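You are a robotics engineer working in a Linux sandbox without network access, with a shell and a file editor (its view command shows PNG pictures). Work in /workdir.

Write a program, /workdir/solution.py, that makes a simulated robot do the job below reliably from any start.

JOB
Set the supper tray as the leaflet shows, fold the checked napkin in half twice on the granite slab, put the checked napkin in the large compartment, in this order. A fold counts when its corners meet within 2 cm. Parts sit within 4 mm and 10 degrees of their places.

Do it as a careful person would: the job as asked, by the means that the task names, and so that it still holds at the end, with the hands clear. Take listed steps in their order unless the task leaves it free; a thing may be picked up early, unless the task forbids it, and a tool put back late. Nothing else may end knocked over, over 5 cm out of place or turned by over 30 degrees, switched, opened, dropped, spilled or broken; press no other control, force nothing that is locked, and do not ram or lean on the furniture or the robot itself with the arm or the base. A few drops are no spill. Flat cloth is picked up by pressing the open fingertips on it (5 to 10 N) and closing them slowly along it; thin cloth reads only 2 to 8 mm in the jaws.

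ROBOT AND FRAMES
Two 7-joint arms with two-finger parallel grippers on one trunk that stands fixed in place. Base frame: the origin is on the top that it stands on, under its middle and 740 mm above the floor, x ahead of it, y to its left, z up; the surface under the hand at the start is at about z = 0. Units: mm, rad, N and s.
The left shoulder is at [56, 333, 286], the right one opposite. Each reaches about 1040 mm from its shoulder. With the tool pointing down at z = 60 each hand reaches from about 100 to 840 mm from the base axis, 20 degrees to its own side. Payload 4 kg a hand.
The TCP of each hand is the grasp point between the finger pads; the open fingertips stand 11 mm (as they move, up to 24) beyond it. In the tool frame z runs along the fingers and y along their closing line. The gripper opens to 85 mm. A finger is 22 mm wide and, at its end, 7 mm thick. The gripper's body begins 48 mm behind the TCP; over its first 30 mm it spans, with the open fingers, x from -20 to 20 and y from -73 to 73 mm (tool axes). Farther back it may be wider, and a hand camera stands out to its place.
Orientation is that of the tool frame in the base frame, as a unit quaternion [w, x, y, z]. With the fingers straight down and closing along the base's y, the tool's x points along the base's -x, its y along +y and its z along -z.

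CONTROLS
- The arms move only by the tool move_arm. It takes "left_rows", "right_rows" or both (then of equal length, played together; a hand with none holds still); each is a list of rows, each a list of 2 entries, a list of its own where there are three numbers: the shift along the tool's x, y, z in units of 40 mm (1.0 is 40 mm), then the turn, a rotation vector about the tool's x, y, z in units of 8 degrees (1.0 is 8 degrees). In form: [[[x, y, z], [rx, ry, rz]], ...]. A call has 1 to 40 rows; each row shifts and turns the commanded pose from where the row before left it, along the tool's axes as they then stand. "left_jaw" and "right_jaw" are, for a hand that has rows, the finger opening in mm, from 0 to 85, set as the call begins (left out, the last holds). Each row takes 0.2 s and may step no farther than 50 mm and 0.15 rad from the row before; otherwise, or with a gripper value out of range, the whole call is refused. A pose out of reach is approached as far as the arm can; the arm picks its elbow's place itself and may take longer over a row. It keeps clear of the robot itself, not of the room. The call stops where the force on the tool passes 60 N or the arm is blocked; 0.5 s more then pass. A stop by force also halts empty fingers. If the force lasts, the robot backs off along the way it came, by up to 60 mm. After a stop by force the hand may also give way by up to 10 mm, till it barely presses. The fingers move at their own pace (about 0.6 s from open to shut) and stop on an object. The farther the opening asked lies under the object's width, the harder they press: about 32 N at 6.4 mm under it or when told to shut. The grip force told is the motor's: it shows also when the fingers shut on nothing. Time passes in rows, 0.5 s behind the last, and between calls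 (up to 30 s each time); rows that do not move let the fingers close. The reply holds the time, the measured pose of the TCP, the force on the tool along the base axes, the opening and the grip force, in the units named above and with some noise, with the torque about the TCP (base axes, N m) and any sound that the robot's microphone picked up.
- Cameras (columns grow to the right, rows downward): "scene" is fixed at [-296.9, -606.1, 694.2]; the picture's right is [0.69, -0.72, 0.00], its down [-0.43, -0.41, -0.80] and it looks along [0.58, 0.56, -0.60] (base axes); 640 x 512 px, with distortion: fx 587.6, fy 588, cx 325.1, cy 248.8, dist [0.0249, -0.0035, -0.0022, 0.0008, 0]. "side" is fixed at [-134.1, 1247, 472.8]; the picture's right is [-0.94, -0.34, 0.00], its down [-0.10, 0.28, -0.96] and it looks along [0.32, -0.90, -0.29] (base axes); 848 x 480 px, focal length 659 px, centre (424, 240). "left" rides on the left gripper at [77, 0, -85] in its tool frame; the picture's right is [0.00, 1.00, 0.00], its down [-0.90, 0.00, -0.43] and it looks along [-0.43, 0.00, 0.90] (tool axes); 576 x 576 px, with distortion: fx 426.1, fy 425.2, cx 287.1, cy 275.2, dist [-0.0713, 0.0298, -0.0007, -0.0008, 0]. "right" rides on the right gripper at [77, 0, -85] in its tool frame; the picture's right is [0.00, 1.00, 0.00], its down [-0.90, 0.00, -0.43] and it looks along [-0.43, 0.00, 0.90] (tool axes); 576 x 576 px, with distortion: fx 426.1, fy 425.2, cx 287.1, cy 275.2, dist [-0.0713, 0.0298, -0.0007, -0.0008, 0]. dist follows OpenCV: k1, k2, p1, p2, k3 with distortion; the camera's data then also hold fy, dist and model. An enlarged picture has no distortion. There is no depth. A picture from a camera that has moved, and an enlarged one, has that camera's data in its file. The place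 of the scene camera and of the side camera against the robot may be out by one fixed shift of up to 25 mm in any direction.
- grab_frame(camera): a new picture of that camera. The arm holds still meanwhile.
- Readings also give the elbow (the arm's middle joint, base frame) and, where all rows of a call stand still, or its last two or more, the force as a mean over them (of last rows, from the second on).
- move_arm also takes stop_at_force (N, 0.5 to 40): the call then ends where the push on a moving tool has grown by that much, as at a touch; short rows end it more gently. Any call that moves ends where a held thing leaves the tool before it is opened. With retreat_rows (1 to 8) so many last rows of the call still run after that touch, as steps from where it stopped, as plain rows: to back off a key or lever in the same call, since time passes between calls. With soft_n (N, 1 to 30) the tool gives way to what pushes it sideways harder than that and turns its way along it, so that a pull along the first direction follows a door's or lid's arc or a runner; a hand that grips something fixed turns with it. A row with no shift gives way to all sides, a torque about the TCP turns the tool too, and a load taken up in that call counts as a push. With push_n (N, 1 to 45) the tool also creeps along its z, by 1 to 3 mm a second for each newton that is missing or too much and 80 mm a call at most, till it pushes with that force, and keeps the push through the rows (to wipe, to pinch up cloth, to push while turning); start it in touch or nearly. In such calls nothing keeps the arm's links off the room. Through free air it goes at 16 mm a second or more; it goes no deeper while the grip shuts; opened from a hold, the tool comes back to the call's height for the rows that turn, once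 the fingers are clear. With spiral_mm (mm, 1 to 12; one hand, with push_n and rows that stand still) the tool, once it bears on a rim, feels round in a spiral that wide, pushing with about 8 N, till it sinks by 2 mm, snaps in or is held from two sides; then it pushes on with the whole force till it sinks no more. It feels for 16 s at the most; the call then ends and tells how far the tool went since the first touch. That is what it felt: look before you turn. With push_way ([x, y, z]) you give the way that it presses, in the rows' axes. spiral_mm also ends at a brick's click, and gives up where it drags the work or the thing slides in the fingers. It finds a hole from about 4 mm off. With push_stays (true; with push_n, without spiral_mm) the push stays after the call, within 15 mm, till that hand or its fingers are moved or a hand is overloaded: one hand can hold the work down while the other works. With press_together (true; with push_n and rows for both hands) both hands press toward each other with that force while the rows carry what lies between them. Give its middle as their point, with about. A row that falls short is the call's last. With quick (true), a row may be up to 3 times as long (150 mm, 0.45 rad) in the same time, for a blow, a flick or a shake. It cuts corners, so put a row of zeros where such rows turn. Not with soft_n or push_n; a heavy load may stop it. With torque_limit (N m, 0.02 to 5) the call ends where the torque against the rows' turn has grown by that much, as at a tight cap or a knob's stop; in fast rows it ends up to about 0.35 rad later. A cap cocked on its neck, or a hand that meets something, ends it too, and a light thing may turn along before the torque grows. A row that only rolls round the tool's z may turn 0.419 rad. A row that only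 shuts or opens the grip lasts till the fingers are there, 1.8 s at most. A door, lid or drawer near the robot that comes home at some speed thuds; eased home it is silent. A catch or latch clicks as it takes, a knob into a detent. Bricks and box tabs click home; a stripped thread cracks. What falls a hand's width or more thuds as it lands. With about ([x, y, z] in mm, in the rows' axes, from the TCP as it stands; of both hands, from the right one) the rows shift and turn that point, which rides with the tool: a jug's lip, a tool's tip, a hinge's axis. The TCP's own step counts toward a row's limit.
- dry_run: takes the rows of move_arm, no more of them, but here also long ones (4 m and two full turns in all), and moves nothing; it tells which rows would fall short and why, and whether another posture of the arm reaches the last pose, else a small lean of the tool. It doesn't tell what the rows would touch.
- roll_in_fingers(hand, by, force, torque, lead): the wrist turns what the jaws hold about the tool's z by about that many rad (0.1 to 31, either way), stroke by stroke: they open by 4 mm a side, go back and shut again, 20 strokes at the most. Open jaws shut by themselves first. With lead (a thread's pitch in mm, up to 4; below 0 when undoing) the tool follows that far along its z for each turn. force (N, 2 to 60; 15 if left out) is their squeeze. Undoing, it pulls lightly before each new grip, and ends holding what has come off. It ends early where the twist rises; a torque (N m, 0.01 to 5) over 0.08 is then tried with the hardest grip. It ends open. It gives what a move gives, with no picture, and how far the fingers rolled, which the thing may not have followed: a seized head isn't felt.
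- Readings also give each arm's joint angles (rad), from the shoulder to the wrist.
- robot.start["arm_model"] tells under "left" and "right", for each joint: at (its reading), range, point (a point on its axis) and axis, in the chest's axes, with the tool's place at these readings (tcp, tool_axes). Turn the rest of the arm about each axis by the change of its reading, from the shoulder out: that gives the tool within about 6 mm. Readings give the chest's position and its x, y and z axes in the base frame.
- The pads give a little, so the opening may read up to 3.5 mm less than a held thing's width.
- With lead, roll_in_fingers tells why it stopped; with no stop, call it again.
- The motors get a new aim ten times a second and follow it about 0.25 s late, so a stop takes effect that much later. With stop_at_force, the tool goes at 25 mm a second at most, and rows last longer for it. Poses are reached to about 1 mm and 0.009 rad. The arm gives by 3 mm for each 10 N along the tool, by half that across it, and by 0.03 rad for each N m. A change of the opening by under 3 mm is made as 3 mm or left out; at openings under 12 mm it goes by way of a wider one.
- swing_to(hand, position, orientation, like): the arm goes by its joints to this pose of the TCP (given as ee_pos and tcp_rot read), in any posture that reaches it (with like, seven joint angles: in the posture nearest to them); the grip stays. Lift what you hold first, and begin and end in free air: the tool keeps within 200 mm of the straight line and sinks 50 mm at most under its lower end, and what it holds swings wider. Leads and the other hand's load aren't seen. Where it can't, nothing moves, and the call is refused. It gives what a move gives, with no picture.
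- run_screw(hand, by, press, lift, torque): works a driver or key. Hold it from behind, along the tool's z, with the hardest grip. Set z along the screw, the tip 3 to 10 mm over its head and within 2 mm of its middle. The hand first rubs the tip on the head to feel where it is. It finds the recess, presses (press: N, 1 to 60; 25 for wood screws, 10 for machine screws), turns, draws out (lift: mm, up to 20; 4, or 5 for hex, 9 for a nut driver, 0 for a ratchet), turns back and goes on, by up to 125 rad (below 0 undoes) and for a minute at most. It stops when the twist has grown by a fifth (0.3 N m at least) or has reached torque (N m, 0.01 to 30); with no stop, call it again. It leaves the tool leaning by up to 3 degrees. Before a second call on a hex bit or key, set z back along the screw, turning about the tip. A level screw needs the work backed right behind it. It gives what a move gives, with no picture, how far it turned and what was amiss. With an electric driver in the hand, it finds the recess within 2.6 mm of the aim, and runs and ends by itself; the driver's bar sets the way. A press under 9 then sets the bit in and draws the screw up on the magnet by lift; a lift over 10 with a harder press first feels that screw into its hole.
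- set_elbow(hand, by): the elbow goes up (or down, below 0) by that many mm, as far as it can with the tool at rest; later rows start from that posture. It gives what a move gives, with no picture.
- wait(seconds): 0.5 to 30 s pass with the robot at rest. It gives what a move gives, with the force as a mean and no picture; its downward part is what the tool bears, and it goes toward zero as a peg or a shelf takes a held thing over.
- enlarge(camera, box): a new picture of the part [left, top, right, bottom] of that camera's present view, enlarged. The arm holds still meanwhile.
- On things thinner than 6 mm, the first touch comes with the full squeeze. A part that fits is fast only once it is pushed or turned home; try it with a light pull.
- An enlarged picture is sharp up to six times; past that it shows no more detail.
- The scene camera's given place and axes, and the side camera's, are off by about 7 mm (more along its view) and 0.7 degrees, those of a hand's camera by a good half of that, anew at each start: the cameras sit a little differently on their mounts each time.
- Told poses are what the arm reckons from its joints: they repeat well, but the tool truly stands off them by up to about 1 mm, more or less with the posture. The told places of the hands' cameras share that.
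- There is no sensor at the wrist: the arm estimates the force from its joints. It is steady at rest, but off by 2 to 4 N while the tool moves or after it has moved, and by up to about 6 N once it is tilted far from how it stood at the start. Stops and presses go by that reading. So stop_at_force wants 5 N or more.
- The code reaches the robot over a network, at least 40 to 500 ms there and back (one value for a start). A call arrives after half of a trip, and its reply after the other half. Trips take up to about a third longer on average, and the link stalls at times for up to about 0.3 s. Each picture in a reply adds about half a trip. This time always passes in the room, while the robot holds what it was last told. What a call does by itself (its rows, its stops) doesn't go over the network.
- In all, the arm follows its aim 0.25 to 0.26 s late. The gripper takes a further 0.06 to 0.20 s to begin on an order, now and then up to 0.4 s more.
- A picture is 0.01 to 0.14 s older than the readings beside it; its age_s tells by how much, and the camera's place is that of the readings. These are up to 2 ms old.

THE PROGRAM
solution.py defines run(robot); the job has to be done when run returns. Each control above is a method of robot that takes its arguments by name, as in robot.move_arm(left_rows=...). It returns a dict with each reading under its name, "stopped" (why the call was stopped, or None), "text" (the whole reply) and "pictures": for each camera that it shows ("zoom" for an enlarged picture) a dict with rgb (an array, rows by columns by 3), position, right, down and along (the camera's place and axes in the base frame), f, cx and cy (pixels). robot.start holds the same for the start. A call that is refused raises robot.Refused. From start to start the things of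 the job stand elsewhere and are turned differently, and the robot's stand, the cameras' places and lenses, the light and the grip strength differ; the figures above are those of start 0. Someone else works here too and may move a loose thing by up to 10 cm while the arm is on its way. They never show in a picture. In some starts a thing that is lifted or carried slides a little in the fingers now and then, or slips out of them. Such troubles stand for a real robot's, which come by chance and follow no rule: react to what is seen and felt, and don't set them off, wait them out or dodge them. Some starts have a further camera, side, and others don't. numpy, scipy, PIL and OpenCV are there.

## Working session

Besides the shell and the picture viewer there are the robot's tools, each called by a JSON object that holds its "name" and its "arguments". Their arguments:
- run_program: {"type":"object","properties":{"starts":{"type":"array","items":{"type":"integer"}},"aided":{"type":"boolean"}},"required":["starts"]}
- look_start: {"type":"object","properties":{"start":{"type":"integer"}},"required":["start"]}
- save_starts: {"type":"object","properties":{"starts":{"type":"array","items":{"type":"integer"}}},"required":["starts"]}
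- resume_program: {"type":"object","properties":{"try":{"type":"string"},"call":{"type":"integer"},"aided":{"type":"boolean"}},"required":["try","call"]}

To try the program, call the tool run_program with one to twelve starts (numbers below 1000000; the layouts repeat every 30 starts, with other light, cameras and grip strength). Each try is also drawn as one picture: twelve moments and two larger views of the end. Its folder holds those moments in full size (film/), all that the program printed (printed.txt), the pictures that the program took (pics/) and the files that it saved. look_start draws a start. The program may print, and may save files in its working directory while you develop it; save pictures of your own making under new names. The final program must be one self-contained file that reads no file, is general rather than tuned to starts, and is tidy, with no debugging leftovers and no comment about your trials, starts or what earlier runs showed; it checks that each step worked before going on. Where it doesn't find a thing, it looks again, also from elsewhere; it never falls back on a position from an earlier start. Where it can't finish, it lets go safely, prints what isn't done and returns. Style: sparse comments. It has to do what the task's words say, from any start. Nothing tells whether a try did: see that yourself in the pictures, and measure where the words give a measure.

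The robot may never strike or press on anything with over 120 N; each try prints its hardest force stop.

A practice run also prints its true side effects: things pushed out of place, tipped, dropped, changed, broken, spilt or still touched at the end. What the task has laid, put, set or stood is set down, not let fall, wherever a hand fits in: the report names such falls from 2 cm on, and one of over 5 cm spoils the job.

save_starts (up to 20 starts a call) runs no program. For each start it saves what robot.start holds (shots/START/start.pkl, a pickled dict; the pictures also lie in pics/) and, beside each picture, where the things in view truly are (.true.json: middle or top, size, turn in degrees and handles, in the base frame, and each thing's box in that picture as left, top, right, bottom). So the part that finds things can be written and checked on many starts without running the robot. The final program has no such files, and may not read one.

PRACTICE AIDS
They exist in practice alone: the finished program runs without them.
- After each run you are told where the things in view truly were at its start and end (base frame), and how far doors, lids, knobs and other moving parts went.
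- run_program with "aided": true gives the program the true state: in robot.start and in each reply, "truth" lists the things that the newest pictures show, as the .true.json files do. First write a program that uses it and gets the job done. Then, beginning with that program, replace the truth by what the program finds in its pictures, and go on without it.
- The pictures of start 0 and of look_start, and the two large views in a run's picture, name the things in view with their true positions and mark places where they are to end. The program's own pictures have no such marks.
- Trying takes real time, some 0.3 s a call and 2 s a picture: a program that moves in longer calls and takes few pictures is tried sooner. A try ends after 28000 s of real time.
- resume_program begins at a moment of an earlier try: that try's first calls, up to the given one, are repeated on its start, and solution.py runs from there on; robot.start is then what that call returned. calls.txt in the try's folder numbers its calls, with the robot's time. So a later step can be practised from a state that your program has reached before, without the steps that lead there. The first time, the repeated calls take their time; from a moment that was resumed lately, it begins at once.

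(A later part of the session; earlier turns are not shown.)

```bash
cd /workdir; cat dev/d_parts.py dev/e_setting.py
```

```text
class Part:
    """A round part. Its pose is the middle of its foot and its turn."""

    period, under, pitches = None, (), (0, 15, 30)

    def __init__(self, name, profile, grip, spots, tint, shades=None):
        """grip: the fingertips' height and the width between them.
        spots: how far ahead of and beside its middle it may be taken, and the opening to come with.
        tint: the mix of colours in which it stands out; shades: the bounds of its two hues."""
        self.name, self.profile, self.tint, self.shades = name, profile, np.float32(tint), shades
        (self.tips, self.width), self.spots = grip, spots
        self.radius, self.top = np.max(profile, axis=0)
        self.shape = np.array([r * way(a) + z * UP for r, z in profile for a in range(0, 360, 10)])
        self.pose, self.placed, self.bias = None, False, np.zeros(3)

    @property
    def lies(self):
        return self.pose[1][2, 2] < 0.5

    def body(self, pose=None):
        p, r = pose or self.pose
        return p + self.shape @ r.T

    def posts(self):
        if self.lies:
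            return [(self.body().mean(axis=0), 0.6 * self.top, self.pose[0][2] + self.radius)]
        return [(self.pose[0], max(r0, r1), self.pose[0][2] + z)
                for (r0, _), (r1, z) in zip(self.profile, self.profile[1:])]

    def moved(self, before):
        """How far its foot or its top has moved."""
        return max(norm(self.pose[0] - before[0] + z * (self.pose[1] - before[1])[:, 2]) for z in (0, self.top))

    def leaning(self, pose, room):
        """Poses near the given one in which the part leans on something."""
        middle, leans = pose[0] + 0.6 * self.top * pose[1][:, 2], [turn(way(a), 14) for a in range(0, 360, 90)]
        z = room.level(pose[0]) + self.profile[0][0] / 4
        return [pose] + [(at(middle - 0.6 * self.top * lean[:, 2], z), lean @ upright(pose[1])) for lean in leans]

    def grip_yaws(self):
        return heading(self.pose[1][:, 2]) + np.array([0, 180]) if self.lies else range(0, 360, 15)

    def edges(self, view, pose):
        """Points of the part that show as its outline, and the outward normals in the picture."""
        pixels = view.project(self.body(pose))
        hull = cv2.convexHull(pixels.astype(np.float32), returnPoints=False)[:, 0]
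        hull = np.append(hull, hull[0])
        run = np.append(0, np.cumsum(np.linalg.norm(np.diff(pixels[hull], axis=0), axis=1)))
        points = np.stack([np.interp(np.arange(100) / 100 * run[-1], run, c) for c in self.shape[hull].T], axis=1)
        pixels = view.project(pose[0] + points @ pose[1].T)
        along = np.roll(pixels, -1, axis=0) - np.roll(pixels, 1, axis=0)
        return points, along[:, ::-1] * [1, -1] / np.maximum(np.linalg.norm(along, axis=1), 1e-6)[:, None]

    def turned(self, view, pose):
        """The pose, with a turn about the part's axis where marks show it."""
        return pose

    def guesses(self, view, centre, half, level):
        """Poses at which a patch of its colour and size shows."""
        points = grid(at(centre, level + 0.6 * self.top), 0, half, 3)
        rgb, free = view.sample(points, view.balanced(1.0)) + 0.01, view.sample(points, view.free) > 0
        (a, b), (a0, a1, b0, b1) = hues(rgb), self.shades
        votes = np.float32((a > a0) & (a < a1) & (b > b0) & (b < b1) & (rgb.max(axis=-1) > 0.35) & free)
        away = np.linalg.norm(grid(np.zeros(3), 0, 75, 3), axis=-1) - self.radius
        inside, around = away < -2, np.abs(away - 24) < 8
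        score = cv2.filter2D(votes, -1, inside / inside.sum() - 1.5 * around / around.sum()) - 0.25
        return [(at(points[i], level), np.eye(3)) for i in peaks(score, 3, 15)]


class Cup(Part):
    """The soup cup; it is held by its wall and seen by its light rim."""

    pitches = (0, 15, 30, 42)

    def edges(self, view, pose):
        out = np.array([way(a) for a in range(0, 360, 6)])
        points = np.vstack([40.7 * out, 37.8 * out]) + self.top * UP
        return points, view.across(pose[0] + points @ pose[1].T, np.vstack([out, -out]) @ pose[1].T, pose[1][:, 2])[1]


class Cover(Part):
    under = ("cup",)


class Pot(Part):
    """A salt or pepper pot; its x runs toward one of its three holes."""

    def leaning(self, pose, room):
        middle, z = pose[0] + self.top / 2 * pose[1][:, 2], room.level(pose[0]) + self.radius + 1
        lying = [turn(way(a), 94) for a in range(0, 360, 30)]
        return super().leaning(pose, room) + [(at(middle - self.top / 2 * r[:, 2], z), r) for r in lying]

    def turned(self, view, pose):
        if pose[1][2, 2] < 0.9:
            return pose
        top = pose[0] + self.top * pose[1][:, 2]
        light = np.log(view.sample(grid(top, 0, 11, 0.25), view.colours()[..., 0]) + 1)
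        dark = ndimage.gaussian_filter(light, 9) - ndimage.gaussian_filter(light, 2.5)
        scores = []
        for yaw in range(120):
            holes = [np.rint(44 + 22 * way(yaw + a)).astype(int) for a in (0, 120, 240)]
            three = np.array([dark[i - 9:i + 10, j - 9:j + 10] for i, j, _ in holes])
            scores.append(np.max(three.min(axis=0) + three.mean(axis=0)))
        if max(scores) < 0.12:
            return pose
        self.period = 120
        return pose[0], turn(pose[1][:, 2], (np.argmax(scores) - heading(pose[1][:, 0]) + 60) % 120 - 60) @ pose[1]


class Spoon(Part):
    """The spoon; its x runs toward the bowl."""

    period, pitches = 360, (0, 15, 30, 40)

    def __init__(self):
        spots = [(0, 0, 30), (22, 0, 22), (22, 2, 17), (22, -2, 17)]
        super().__init__("spoon", [(8, 0), (8, 12)], (2, 11.5), spots, (0, 0.35, 0.65))
        hollow = [[62.3 + 23.3 * c, 17.3 * s, 12, *-unit([c / 26, s / 20, 0])] for c, s, _ in map(way, range(0, 360, 12))]
        bowl = [[62.3 + 26.2 * c, 20 * s, 12, *unit([c / 26, s / 20, 0])] for c, s, _ in map(way, range(-156, 157, 12))]
        sides = [[x, s * np.interp(x, [-86, 34], [6.9, 4.4]), 11, 0, s, 0] for s in (1, -1) for x in range(-82, 31, 4)]
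        end = [[-85.3, y, 11, -1, 0, 0] for y in (-4, -2, 0, 2, 4)]
        self.outline, self.normals = np.hsplit(np.array(hollow + bowl + sides + end), 2)
        self.shape = np.vstack([self.outline[30::2], self.outline[30::2] * [1, 1, 0]])

    def posts(self):
        p, r = self.pose
        return [(p + x * r[:, 0], 26 if x > 50 else 12, p[2] + 13) for x in (60, 20, -5, -30, -55, -78)]

    def moved(self, before):
        return max(norm(self.pose[0] - before[0] + x * (self.pose[1] - before[1])[:, 0]) for x in (-55, 55))

    def leaning(self, pose, room):
        return [pose] + [(at(pose[0], z), upright(pose[1]) @ turn([0, 1, 0], a)) for z, a in ((18, 0), (10, 9), (10, -9))]

    def grip_yaws(self):
        return heading(self.pose[1][:, 0]) + np.array([0, 180])

    def edges(self, view, pose):
        return self.outline, view.across(pose[0] + self.outline @ pose[1].T, self.normals @ pose[1].T, pose[1][:, 2])[1]

    def guesses(self, view, centre, half, level):
        """Poses at which a dark oval shows with a light handle leading to it."""
        points = grid(at(centre, level + 11), 0, half, 1.5)
        rgb, free = view.sample(points, view.balanced(0.7)) + 0.01, view.sample(points, view.free)
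        wooden = cv2.dilate(np.uint8(np.hypot(*hues(rgb)) < 0.25), disc(1)) * cv2.erode(free, disc(1))
        slope = np.stack(np.gradient(np.log(rgb @ self.tint)), axis=-1)
        slope *= (wooden / (np.linalg.norm(slope, axis=-1) + 0.04))[..., None]
        outline, handle = (self.outline - [62.3, 0, 0]) / 1.5, self.outline[:, 0] < 34
        padded, ovals = np.pad(slope, ((20, 20), (20, 20), (0, 0))), np.zeros(free.shape)
        for r in (turn(UP, yaw) for yaw in range(0, 180, 15)):
            cells, normals = np.rint(outline[:30] @ r.T).astype(int) + 20, np.float32(self.normals[:30] @ r.T)
            falls = [padded[i:i + len(free), j:j + len(free)] @ -n[:2] for (i, j, _), n in zip(cells, normals)]
            ovals = np.maximum(ovals, np.mean(falls, axis=0))
        turns, found = np.array([turn(UP, yaw).T for yaw in range(360)]), []
        for i, j in peaks(ovals, 8, 12):
            cells = np.float32(outline @ turns + [i, j, 0])
            falls = -np.sum(cv2.remap(slope, cells[..., 1], cells[..., 0], cv2.INTER_LINEAR)
                            * (self.normals @ turns)[..., :2], axis=-1)
            sides = falls[:, handle].mean(axis=1)
            r = turns[np.argmax(sides)].T
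            found.append((sides.max() + ovals[i, j], at(points[i, j] - 62.3 * r[:, 0], level), r))
        return [f[1:] for f in sorted(found, key=lambda f: -f[0])[:2] if f[0] > 0.55]


def make_parts():
    pot = [(16.6, 0), (16.1, 19), (13.6, 49), (11.3, 54)], (15, 32), [(0, 0, 54)]
    return [Cup("cup", [(30.7, 0), (30.7, 9), (41, 27), (41, 68)], (42, 4), [(0, 39, 30), (0, -39, 30)],
                (0, 0, 0.7), (-0.42, -0.08, -0.55, -0.17)),
            Cover("cover", [(36, 0), (42, 8), (42, 11), (11, 18), (11, 34)], (20, 21), [(0, 0, 44)],
                  (-1.3, 0, 1), (-9, -0.4, -9, -0.55)),
            Part("dish", [(19.8, 0), (23, 16), (26, 32)], (15, 51), [(0, 0, 72)], (-1, 1.3, -0.3), (-9, -0.35, -0.15, 9)),
            Pot("salt", *pot, (0.5, 0.5, -1), (-0.25, 0.25, 0.5, 9)),
            Pot("pepper", *pot, (1, -1.1, 0), (0.5, 9, -9, 9)), Spoon()]


def fit_part(view, part, pose, give, pivot=None):
    """The pose that suits the picture, and the share of the part's outline that is met.
    give: how far it may be off, in shifts (mm) and turns (degrees) of the pivot's frame."""
    image, give = view.balanced() @ part.tint, np.array(give, float)
    pivot = pivot or (pose[0], np.eye(3))
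    held, scale = compose(inverse(pivot), pose), view.focal[0] / norm(pose[0] - view.position)

    def placed(x):
        change = give[:3] * x[:3], Rotation.from_rotvec(np.radians(give[3:] * x[3:])).as_matrix()
        return compose(compose(pivot, change), held)

    def shown(x, points):
        p, r = placed(x)
        return view.project(p + points @ r.T)

    points, across = part.edges(view, pose)
    counts = np.where(give[:3] > 1, np.clip(give[:3] * scale, 2, 20), 0).astype(int)
    shifts = np.array(list(product(*(np.arange(-n, n + 1) * 2.5 / max(n, 1) for n in counts))))
    world = pose[0] + points @ pose[1].T + (shifts * give[:3] @ pivot[1].T)[:, None]
    soft = cv2.GaussianBlur(image, (0, 0), 0.6 + 0.35 * scale)
    slope = np.stack(np.gradient(soft)[::-1], axis=-1) * view.free[..., None]
    slope /= np.linalg.norm(slope, axis=-1, keepdims=True) + 0.012
    score = np.clip(-np.sum(view.sample(world, slope) * across, axis=-1), 0, None) ** 2
    x = np.append(shifts[np.argmax(score.mean(axis=1) * (1 - 0.015 * np.sum(shifts ** 2, axis=1)))], np.zeros(3))

    for reach in np.array([2.5, 1.6, 1.0, 1.0]) * (1 + 0.7 * scale):
        points, across = part.edges(view, placed(x))
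        pixels, steep = find_edges(view, image, shown(x, points), across, reach)
        use = steep > max(0.01, 0.15 * np.percentile(steep, 85))
        for _ in range(4):
            here = shown(x, points)
            miss = np.sum((here - pixels) * across, axis=1) / (0.7 + 0.5 * scale)
            jac = np.array([np.sum((shown(x + d, points) - here) * across, axis=1) for d in 0.01 * np.eye(6)])
            jac *= 100 / (0.7 + 0.5 * scale)
            weight = use / (1 + 3 * miss ** 2)
            x = x - np.linalg.solve(jac * weight @ jac.T + np.eye(6), jac @ (weight * miss) + x)
    return placed(x), float(np.sum(use & (np.abs(miss) < 1.1)) / max(np.sum(steep != 0), 0.45 * len(points)))


def fit_leaning(view, part, pose, room):
    """The best fit of a part that doesn't stand straight, rated a little lower."""
    fits = [fit_part(view, part, guess, (4, 4, 3, 7, 7, 8) if guess[1][2, 2] > 0.5 else (5, 5, 0, 0, 0, 10))
            for guess in part.leaning(pose, room)]
    pose, share = max(fits, key=lambda fit: fit[1])
    return pose, share - 0.15


def find_part(views, part, room, near=None, fallen=False):
    """The best fit of the part anywhere in the views, or round a point."""
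    fits = [(None, 0.0)]
    for view in views:
        centre, half = (view.locate(view.centre, 0), 420) if near is None else (near, 210)
        for p, r in part.guesses(view, centre, half, 0):
            if room.distance(at(p, 30), room.posts) > 0:
                fits.append(fit_part(view, part, (at(p, room.level(p)), r), (5, 5, 0, 0, 0, 3)))
                if fallen and fits[-1][1] < 0.8:
                    fits.append(fit_leaning(view, part, (at(p, room.level(p)), r), room))
    return max(fits, key=lambda fit: fit[1])


class Move:
    """A way to bring a part somewhere: the hand, the part's pose in the tool frame, the opening, and its path."""

    LEVELS = np.array([34.0, 50.0, 76.0, 92.0, 120.0, 170.0])

    def __init__(self, hand, part, hold, opening, goal):
        self.hand, self.part, self.hold, self.opening, self.goal = hand, part, hold, opening, goal
        self.start, self.path = part.pose, None

    def tool_at(self, pose):
        return compose(pose, inverse(self.hold))

    def poses(self):
        start = self.tool_at(self.part.pose)
        hover = raised(start, self.part.top - self.part.tips + 28)
        return [hover, start] + [self.tool_at(pose) for pose in self.path + [self.goal]]

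    def route(self, spin, via):
        """The lowest free path by way of a point, with the wrist turning by `spin`, and its cost."""
        a, (b, turned), room = self.part.pose[0], self.goal, self.hand.room
        legs = np.cumsum([0, norm((via - a)[:2]), norm((b - via)[:2])]) + [0, 1, 2]
        run = np.linspace(0, legs[2], int((legs[2] + abs(spin)) / 20) + 2)
        feet = np.stack([np.interp(run, legs, [a[i], via[i], b[i]]) for i in (0, 1)] + [0 * run], axis=1)
        yaws = np.unwrap([heading(p - self.hand.chain.base) for p in feet], period=360) + spin * run / legs[2]
        flat = [(p, turn(UP, yaw) @ turned) for p, yaw in zip(feet, yaws - yaws[-1])]
        shape = np.vstack([(hand_points(int(self.part.width)) - self.hold[0]) @ self.hold[1], self.part.shape])
        points = np.array([shape @ r.T + p for p, r in flat])
        clear = np.array([room.distance(points + z * UP, (self.part.name,)).min(axis=1) for z in self.LEVELS])
        first, last = np.searchsorted(self.LEVELS, [a[2] + 22, b[2] + 22])
        need = np.minimum.reduce([max(clear[first, 0] - 2, 1) + run / 6, max(clear[last, -1] - 2, 1) + run[::-1] / 6,
                                  np.full(len(run), 13)])
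        free = clear >= need
        free[:first, 0] = free[:last, -1] = False
        if not free.any(axis=0).all():
            return np.inf, None
        heights = ndimage.maximum_filter1d(self.LEVELS[np.argmax(free, axis=0)], 3)
        return (heights - 29).mean() * legs[2], [raised(pose, z) for pose, z in zip(flat, heights)]

    def find_path(self, spin):
        a, b = self.part.pose[0], self.goal[0]
        vias = [(a + b) / 2 + k * unit(np.cross(UP, b - a)) for k in (0, 70, -70, 150, -150)]
        vias += [b + 130 * way(k) for k in (120, 160, 200)] + [a + 90 * way(k) for k in (0, 180, 270)]
        routes = sorted((self.route(spin, via) for via in vias), key=lambda route: route[0])
        for _, self.path in routes[:4]:
            if self.path and self.hand.chain.plan(self.poses(), self.hand.joints)[1] < 0.9:
                return True
        return False


def grips(hand, part):
    """The free ways for a hand to take a part: cost, the part's pose in the tool frame, and the opening."""
    found, level = [], (np.zeros(3), upright(part.pose[1]))
    pitches = sorted({sign * p for p in ((30, 38, 85) if part.lies else part.pitches) for sign in (1, -1)})
    for yaw, pitch, (ahead, aside, opening) in product(part.grip_yaws(), pitches, part.spots):
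        r = tool(yaw, pitch)
        pad = ahead * level[1][:, 0] + aside * r[:, 1] + (part.tips - 10 * r[2, 2] + 11 * abs(r[2, 0])) * UP
        hold = compose(inverse((pad - (reach_of_tips(part.width) - 10) * r[:, 2], r)), level)
        cost = stance(hand, part, compose(part.pose, inverse(hold)), opening)
        if cost < np.inf:
            found.append((cost + abs(pitch) / 50 + abs(ahead) / 15, hold, opening))
    return found


def stance(hand, part, pose, gap):
    """The cost of having the fingers at a part in this pose."""
    room, stretch = hand.room, hand.chain.stretch(pose)
    points = hand_points(int(gap)) @ pose[1].T + pose[0]
    if stretch >= 1 or points[:, 2].min() < room.level(pose[0]) - 1:
        return np.inf
    walls = room.over_tray(points).min()
    others = room.clearance([pose, raised(pose, 30)], gap, (part.name, "table", "tray", *part.under))
    if others < 3 or walls < -2:
        return np.inf
    return 0.6 * stretch + max(0.0, 1 - others / 22) + max(0.0, 1 - walls / 4) + 2 * (walls < 0.3)


def plan_move(hands, part, goal, period, shunned):
    """The easiest way to bring the part into a pose, or into one turned from it by whole periods."""
    options = []
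    for hand in hands:
        sweep = heading(goal[0] - hand.chain.base) - heading(part.pose[0] - hand.chain.base)
        twist = goal[1] @ (part.pose[1] if goal[1][2, 2] < 0.5 else upright(part.pose[1])).T
        first = (heading(twist[:, 0]) - sweep) % period
        spins = [spin for spin in np.arange(first - 360, 360, period) if abs(spin) < max(190, 130 + period / 3)]
        for cost, hold, opening in grips(hand, part):
            cost += 0.4 * (hand is not hands[0])
            cost += sum(np.trace(part.pose[1] @ hold[1].T @ r.T) > 2.2 for h, r in shunned if h is hand)
            options += [(cost + abs(spin) / 400, False, spin,
                         Move(hand, part, hold, opening, (goal[0], turn(UP, spin - first) @ goal[1]))) for spin in spins]

    tried = 0
    while options and tried < 25:
        cost, judged, spin, move = options.pop(int(np.argmin([o[0] for o in options])))
        hand, ends = move.hand, (move.tool_at(part.pose), move.tool_at(move.goal))
        if not judged:
            cost += stance(hand, part, ends[1], part.width + 16)
            if cost < np.inf:
                options.append((cost, True, spin, move))
            continue
        a, b = map(hand.polar, ends)
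        b[3] = a[3] + spin + wrap(b[3] - a[3] - spin)
        if hand.chain.plan(hand.arc(a, b), hand.joints)[1] < 0.95:
            if move.find_path(spin):
                return move
            tried += 1
    return None
```

```bash
cd /workdir; cat dev/f_table.py dev/h_run.py dev/xp.py dev/x22.py tmp/build2.sh
```

```text
class Table:
    """The two hands and what is known of the things on the table."""

    def __init__(self, robot):
        self.room, readings = Room(), dict(robot.start)
        self.hands = [Hand(robot, readings, self.room, side) for side in ("left", "right")]
        self.parts = make_parts()
        self.slab = None

    def nearest(self, point):
        return sorted(self.hands, key=lambda hand: norm((hand.chain.base - point)[:2]))

    def use(self, hand):
        """Parks the other hand; at first use, learns from the tray how the camera sits."""
        for other in self.hands:
            if other is not hand:
                other.park()
        if self.room.tray is None or hand.calibrated:
            return []
        middle = at(self.room.tray, 12)
        yaws = heading(hand.chain.base - middle) + np.arange(-40, 41, 20)
        views = [hand.look_at(middle, distance, yaws + turned, raise_by=6)
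                 for turned, distance in ((-90, 440), (0, 320), (90, 440))]
        place, mount, share = fit_tray([self.bare(view) for view in views], self.room.tray, hand.mount,
                                       (10, 10, 1.5, *MOUNT_GIVE))
        if share < 0.7:
            raise Trouble("the tray doesn't show where it was seen")
        self.note_tray(place)
        hand.mount, hand.calibrated = mount, True
        return views

    def bare(self, view):
        """The view without the parts on the tray."""
        view = copy(view)
        view.free = view.free.copy()
        for part in self.parts:
            if part.pose and self.room.level(part.pose[0]):
                view.hide(part.body())
        return view

    def overview(self, offset=0):
        views = []
        for hand in self.hands:
            for other in self.hands:
                if other is not hand:
                    other.park()
            for bearing in offset + np.array([-55, 0, 55]):
                with suppress(Trouble):
                    views.append(hand.look_at(at(hand.chain.base + 370 * way(bearing), 0), 620, [bearing + 180], raise_by=6))
            if hand.wood is None and any(view.hand is hand for view in views):
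                hand.wood = wood_colour([view for view in views if view.hand is hand])
        return views

    def survey(self, offset):
        """Finds the tray, the leaflets, the napkin and the parts from high above."""
        room = self.room
        room.posts["unseen"] = [((400, 0), 2000, 280)]
        views = self.overview(offset)
        del room.posts["unseen"]
        fits = [fit_tray([min(views, key=lambda view: norm(view.position - at(guess, 0)))], guess, np.zeros(6), (10, 10, 2))
                for guess in spot_tray(views)[:3]]
        room.tray = max(fits, key=lambda fit: fit[2])[0]
        room.leaflets, self.slab = spot_leaflets(views, room.tray), spot_napkin(views)
        if self.slab is None or not room.leaflets:
            raise Trouble("the napkin or the leaflet wasn't found")
        self.hands = self.nearest(room.on_tray((0, 100)))
        views += self.use(self.hands[0])
        for view in views:
            view.seat(view.hand.mount)
        room.leaflets = spot_leaflets([view for view in views if view.hand.calibrated], room.tray, room.leaflets)
        for part in self.parts:
            self.search(part, views)
        room.clutter = spot_clutter(views, room, self.slab)

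    def get_bearings(self):
        for offset in (0, 20):
            with suppress(Trouble):
                return self.survey(offset)
        self.survey(-20)

    def note(self, part, pose):
        part.pose = pose
        self.room.posts[part.name] = part.posts()

    def note_tray(self, place):
        for part in self.parts:
            if part.placed:
                self.note(part, (part.pose[0] + self.place_of(part, place) - self.place_of(part), part.pose[1]))
        self.room.tray = place

    def search(self, part, views, fallen=False):
        pose, share = find_part(views, part, self.room, None, fallen)
        if share < 0.5:
            raise Trouble(f"the {part.name} wasn't found")
        self.note(part, pose)

    def notice(self, view, part, sought=True):
        """Brings the part's pose up to date; False if the picture doesn't show it."""
        if not sought and view.sample(part.body()[None], view.free).mean() < 0.9:
            return False
        fits = [fit_part(view, part, part.pose, (4, 4, 0, 0, 0, 3))]
        if fits[0][1] < 0.8:
            fits.append(find_part([view], part, self.room, part.pose[0], sought))
            fits.append(fit_leaning(view, part, fits[0][0], self.room) if sought else (None, 0.0))
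        pose, share = max(fits, key=lambda fit: fit[1])
        if share < (0.55 if sought else 0.7):
            return False
        self.note(part, part.turned(view, pose))
        return True

    def look_for(self, part):
        """Looks at the part from above, and farther round if it has gone."""
        for distance in (330, 480, None, 330):
            if distance is None:
                self.search(part, self.overview(12), fallen=True)
                continue
            near = norm(part.pose[0] - self.hands[0].chain.base) < 700
            hand = self.hands[0] if near else self.nearest(part.pose[0])[0]
            self.use(hand)
            view = hand.look_at(part.pose[0], distance)
            for other in self.parts:
                if other is not part and not other.placed:
                    self.notice(view, other, sought=False)
            if self.notice(view, part):
                return
        raise Trouble(f"the {part.name} wasn't found")

    def see_tray(self, view, span):
        """The tray's place as a near picture shows it, looked for within `span` of the last."""
        view, last = self.bare(view), self.room.tray
        fits = [fit_tray([view], last + [x, y, 0], view.hand.mount, (2, 2, 0.4), (5, 3, 2))
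                for x, y in product(np.linspace(-span, span, 2 + span // 3), repeat=2)]
        place, _, share = max(fits, key=lambda fit: fit[2] - 0.02 * norm(fit[0] - last))
        return place if share > 0.45 else last

    def place_of(self, part, tray=None):
        tray = self.room.tray if tray is None else tray
        if part.under:
            cup = self.parts[0]
            return cup.pose[0] + self.place_of(cup, tray) - self.place_of(cup) + (cup.top - 7) * UP
        spot = RINGS[part.name][:2] if part.name in RINGS else SPOON_PLACE
        return at(tray, TRAY_FLOOR) + turn(UP, tray[2]) @ at(spot, 0)

    def goals(self, part):
        """The part's place, then ways to put it into the large compartment and take it anew from there."""
        yield (self.place_of(part), turn(UP, self.room.tray[2])), part.period or 30
        middle, trial = self.room.on_tray(COMPARTMENT, TRAY_FLOOR), copy(part)
        yield (middle, np.eye(3)), 30
        for yaw in range(0, 360 * part.lies, 30):
            trial.pose = middle + (part.radius + 1) * UP, turn(UP, yaw) @ part.pose[1]
            if plan_move(self.hands, trial, (middle, np.eye(3)), 30, ()):
                yield trial.pose, 360

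    def take(self, move):
        """Grips the part as planned; False if it has moved or the fingers missed it."""
        hand, part = move.hand, move.part
        hand.travel(move.poses(), jaw=move.opening)
        for _ in range(3):
            before = part.pose
            if not self.notice(hand.picture(), part) or part.moved(move.start) > 9:
                return False
            if part.moved(before) < 2.5:
                break
        hover, grasp = move.poses()[:2]
        hand.move([hover])
        if not hand.move([grasp], step=5, stop_at_force=8):
            pose, share = fit_part(hand.picture(), part, part.pose, (4, 4, 0, 0, 0, 2))
            if share > 0.4 and norm(pose[0] - part.pose[0]) < 5:
                hand.stay(jaw=0)
                if abs(hand.gap - part.width) < 4.5:
                    return True
                hand.stay(jaw=move.opening)
        hand.move([hover], step=20)
        return False

    def put(self, move):
        """Carries the part to its goal and sets it down; False if it slipped out."""
        hand, part = move.hand, move.part
        stop = hand.move(move.poses()[2:-1], step=20)
        part.pose = compose(hand.pose, move.hold)
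        if hand.gap < part.width - 4.5:
            self.note(part, (at(part.pose[0], self.room.level(part.pose[0])), upright(part.pose[1])))
            hand.back_off(move.opening, 70)
            self.note_tray(self.see_tray(hand.look_at(at(self.room.tray, 12), 400), 14))
            return False
        goal = at(part.pose[0], move.goal[0][2] if part.lies else self.room.level(part.pose[0])), part.pose[1]
        if not stop:
            view = hand.picture()
            give = (4, 1.5, 1.5 if isinstance(part, Spoon) else 4, 1, 3 if isinstance(part, Cup) else 1.5, 1)
            pose, share = fit_part(view, part, part.pose, give, hand.pose)
            if share > 0.4:
                part.pose, move.hold = pose, compose(inverse(hand.pose), pose)
            shift = self.place_of(part, self.see_tray(view, 3)) - self.place_of(part)
            goal = move.goal[0] + shift + part.bias, move.goal[1]
        seat = move.tool_at(goal)
        if not stop:
            hand.move([raised(seat, 15)], step=10, settle=1)
        hand.move([raised(seat, -5)], step=2, stop_at_force=6)
        if hand.pose[0][2] - seat[0][2] > 4.5 and not stop and not isinstance(part, Spoon):
            hand.stay(3, push_n=8, spiral_mm=3, push_way=(hand.pose[1].T @ -UP).tolist())
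        self.note(part, goal)
        hand.back_off(part.width + 16, part.top - part.tips + 28)
        return norm(goal[0] - self.place_of(part)) < 15

    def sits(self, hand, part):
        """Whether the part is seen in its place. Nothing guides the spoon, so its aim is corrected."""
        loose = isinstance(part, Spoon)
        view = hand.look_at((2 * self.place_of(part) + at(self.room.tray, 0)) / 3, 320)
        self.note_tray(self.see_tray(view, 10))
        pose, share = fit_part(view, part, (self.place_of(part), part.pose[1]), (4, 4, 0, 0, 0, 3))
        if share < 0.6:
            return False
        self.note(part, part.turned(view, pose))
        off = pose[0] - self.place_of(part)
        twist = (heading(part.pose[1][:, 0]) - self.room.tray[2] + 60) % 120 - 60 if part.period else 0
        if loose and 2.2 < norm(off) < 6:
            part.bias = part.bias - 0.6 * off
        return norm(off) < (2.2 if loose else 2.8) and abs(twist) < 6.5

    def set_part(self, part):
        shunned, why = [], f"the {part.name} doesn't sit in its place"
        for _ in range(10):
            try:
                self.look_for(part)
                move = next(filter(None, (plan_move(self.hands, part, *goal, shunned) for goal in self.goals(part))), None)
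                if move is None:
                    self.room.clutter = None
                    raise Trouble(f"no way to take the {part.name} to its place")
                self.use(move.hand)
                shunned.append((move.hand, move.tool_at(part.pose)[1]))
                if self.take(move):
                    shunned.pop()
                    part.placed = self.put(move) and self.sits(move.hand, part)
                elif part.moved(move.start) > 20:
                    shunned.pop()
            except Trouble as trouble:
                why = trouble
            if part.placed:
                return
        raise Trouble(why)


def run(robot):
    table = Table(robot)
    steps = [("look over the table", table.get_bearings)]
    steps += [(f"set the {part.name}", partial(table.set_part, part)) for part in table.parts]
    for done, (_, step) in enumerate(steps):
        try:
            step()
        except (Trouble, robot.Refused) as trouble:
            print(f"Stopped: {trouble}. Not done:", ", ".join(name for name, _ in steps[done:]))
            break
    for hand in table.hands:
        with suppress(Trouble, robot.Refused):
            hand.park()
NAMES = dict(cup='soup cup', cover='soup cup cover', dish='relish dish', salt='salt pot', pepper='pepper pot', spoon='beech soup spoon')
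COUNT = [0]; LAST = {}; HELD = [None]; TAG = ['']
_logged2 = Hand.call
def tpose(n):
    t = TRUTH[NAMES[n]]; return at(t['centre'], t['foot_top_z'][0]), turn(UP, t['yaw'] + 90)
def _watch(self, control, **k):
    try: r = _logged2(self, control, **k)
    except self.robot.Refused as e: log('LOC refused', control, e); raise
    COUNT[0] += 1
    if r.get('stopped') and 'stop_at_force' not in k: log('LOC stopped', r['stopped'])
    if 'spiral_mm' in k: log('LOC spiral', [l for l in r['text'].split('\n') if 'spiral' in l or 'touch' in l or 'felt' in l])
    for n, t in TRUTH.items():
        if 'centre' not in t or n in ('empanada', 'checked napkin'): continue
        s = np.array([*t['centre'], t.get('yaw', 0), t.get('tilt', 0)], float)
        if HELD[0] and n == NAMES[HELD[0]]: pass
        elif n in LAST and (norm((s - LAST[n])[:3]) > 2.5 or s[4] - LAST[n][4] > 3): log('LOC moved', n, LAST[n], s, 'call', COUNT[0], control, self.pose[0])
        LAST[n] = s
    return r
Hand.call = _watch
_picture = Hand.picture
def _tagged(self):
    v = _picture(self)
    with open('views.pkl', 'ab') as f: pickle.dump(dict(tag=TAG[0], call=COUNT[0], side=self.side, pose=self.pose, gap=self.gap, mount=self.mount, wood=self.wood, truth=dict(TRUTH), tray=self.room.tray), f)
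    return v
Hand.picture = _tagged
def trace(owner, name, show=None, tag=True):
    f = getattr(owner, name) if owner else globals()[name]
    def g(*a, **k):
        old = TAG[0]; part = next((x for x in a if isinstance(x, Part)), None) or next((x.part for x in a if isinstance(x, Move)), None)
        if tag: TAG[0] = name + (' ' + part.name if part else '')
        if name == 'put': HELD[0] = part.name
        try: r = f(*a, **k)
        except Trouble as e: log('LOC trouble in', name, e); raise
        finally:
            TAG[0] = old
            if name == 'put': HELD[0] = None
        if show:
            text = show(r, part, *a)
            if text is not None: log('LOC', name, part.name if part else '', text, '#%d' % COUNT[0])
        return r
    setattr(owner, name, g) if owner else globals().__setitem__(name, g)
def err(part): return (part.pose[0] - tpose(part.name)[0]) if NAMES[part.name] in TRUTH else None
trace(Table, 'overview'); trace(Table, 'use', lambda r, p, T, h: (h.side, T.room.tray, h.mount) if r else None)
trace(Table, 'survey', lambda r, p, T, o: ([l[0] for l in T.room.leaflets], [(q.name, q.pose[0][:2]) for q in T.parts]))
trace(Table, 'look_for'); trace(Table, 'take', lambda r, p, T, m: None if r else (r, m.hand.gap, err(p))); trace(Table, 'put', lambda r, p, T, m: None if r else r)
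trace(Table, 'sits', lambda r, p, T, h, _: (bool(r), 'off', (p.pose[0] - T.place_of(p))[:2], 'true', NAMES[p.name] in TRUTH and (tpose(p.name)[0] - T.place_of(p, np.array([*TRUTH['supper tray']['centre'][:2], TRUTH['supper tray']['yaw'] + 90])), TRUTH[NAMES[p.name]]['tilt'], TRUTH[NAMES[p.name]]['yaw'])))
trace(Table, 'see_tray', lambda r, p, T, v, span: r - T.room.tray if norm(r - T.room.tray) > 3 or norm(r - T.room.tray) == 0 else None, False)
trace(Hand, 'travel', None, False)
trace(None, 'plan_move', lambda r, p, *a: None if r else 'none')
def run(robot):
    for x in robot.start.get('truth', []): TRUTH[x['name']] = x
    T = Table(robot); T.survey(0)
    for part in T.parts: T.set_part(part)
    TAG[0] = 'end'; T.hands[0].look_at(at(T.room.tray, 12), 440); log('LOC done', T.hands[0].readings['time'])
#!/bin/bash
cd /workdir; cat dev/[a-g]_*.py dev/xn.py dev/xp.py dev/$1.py > solution.py
```

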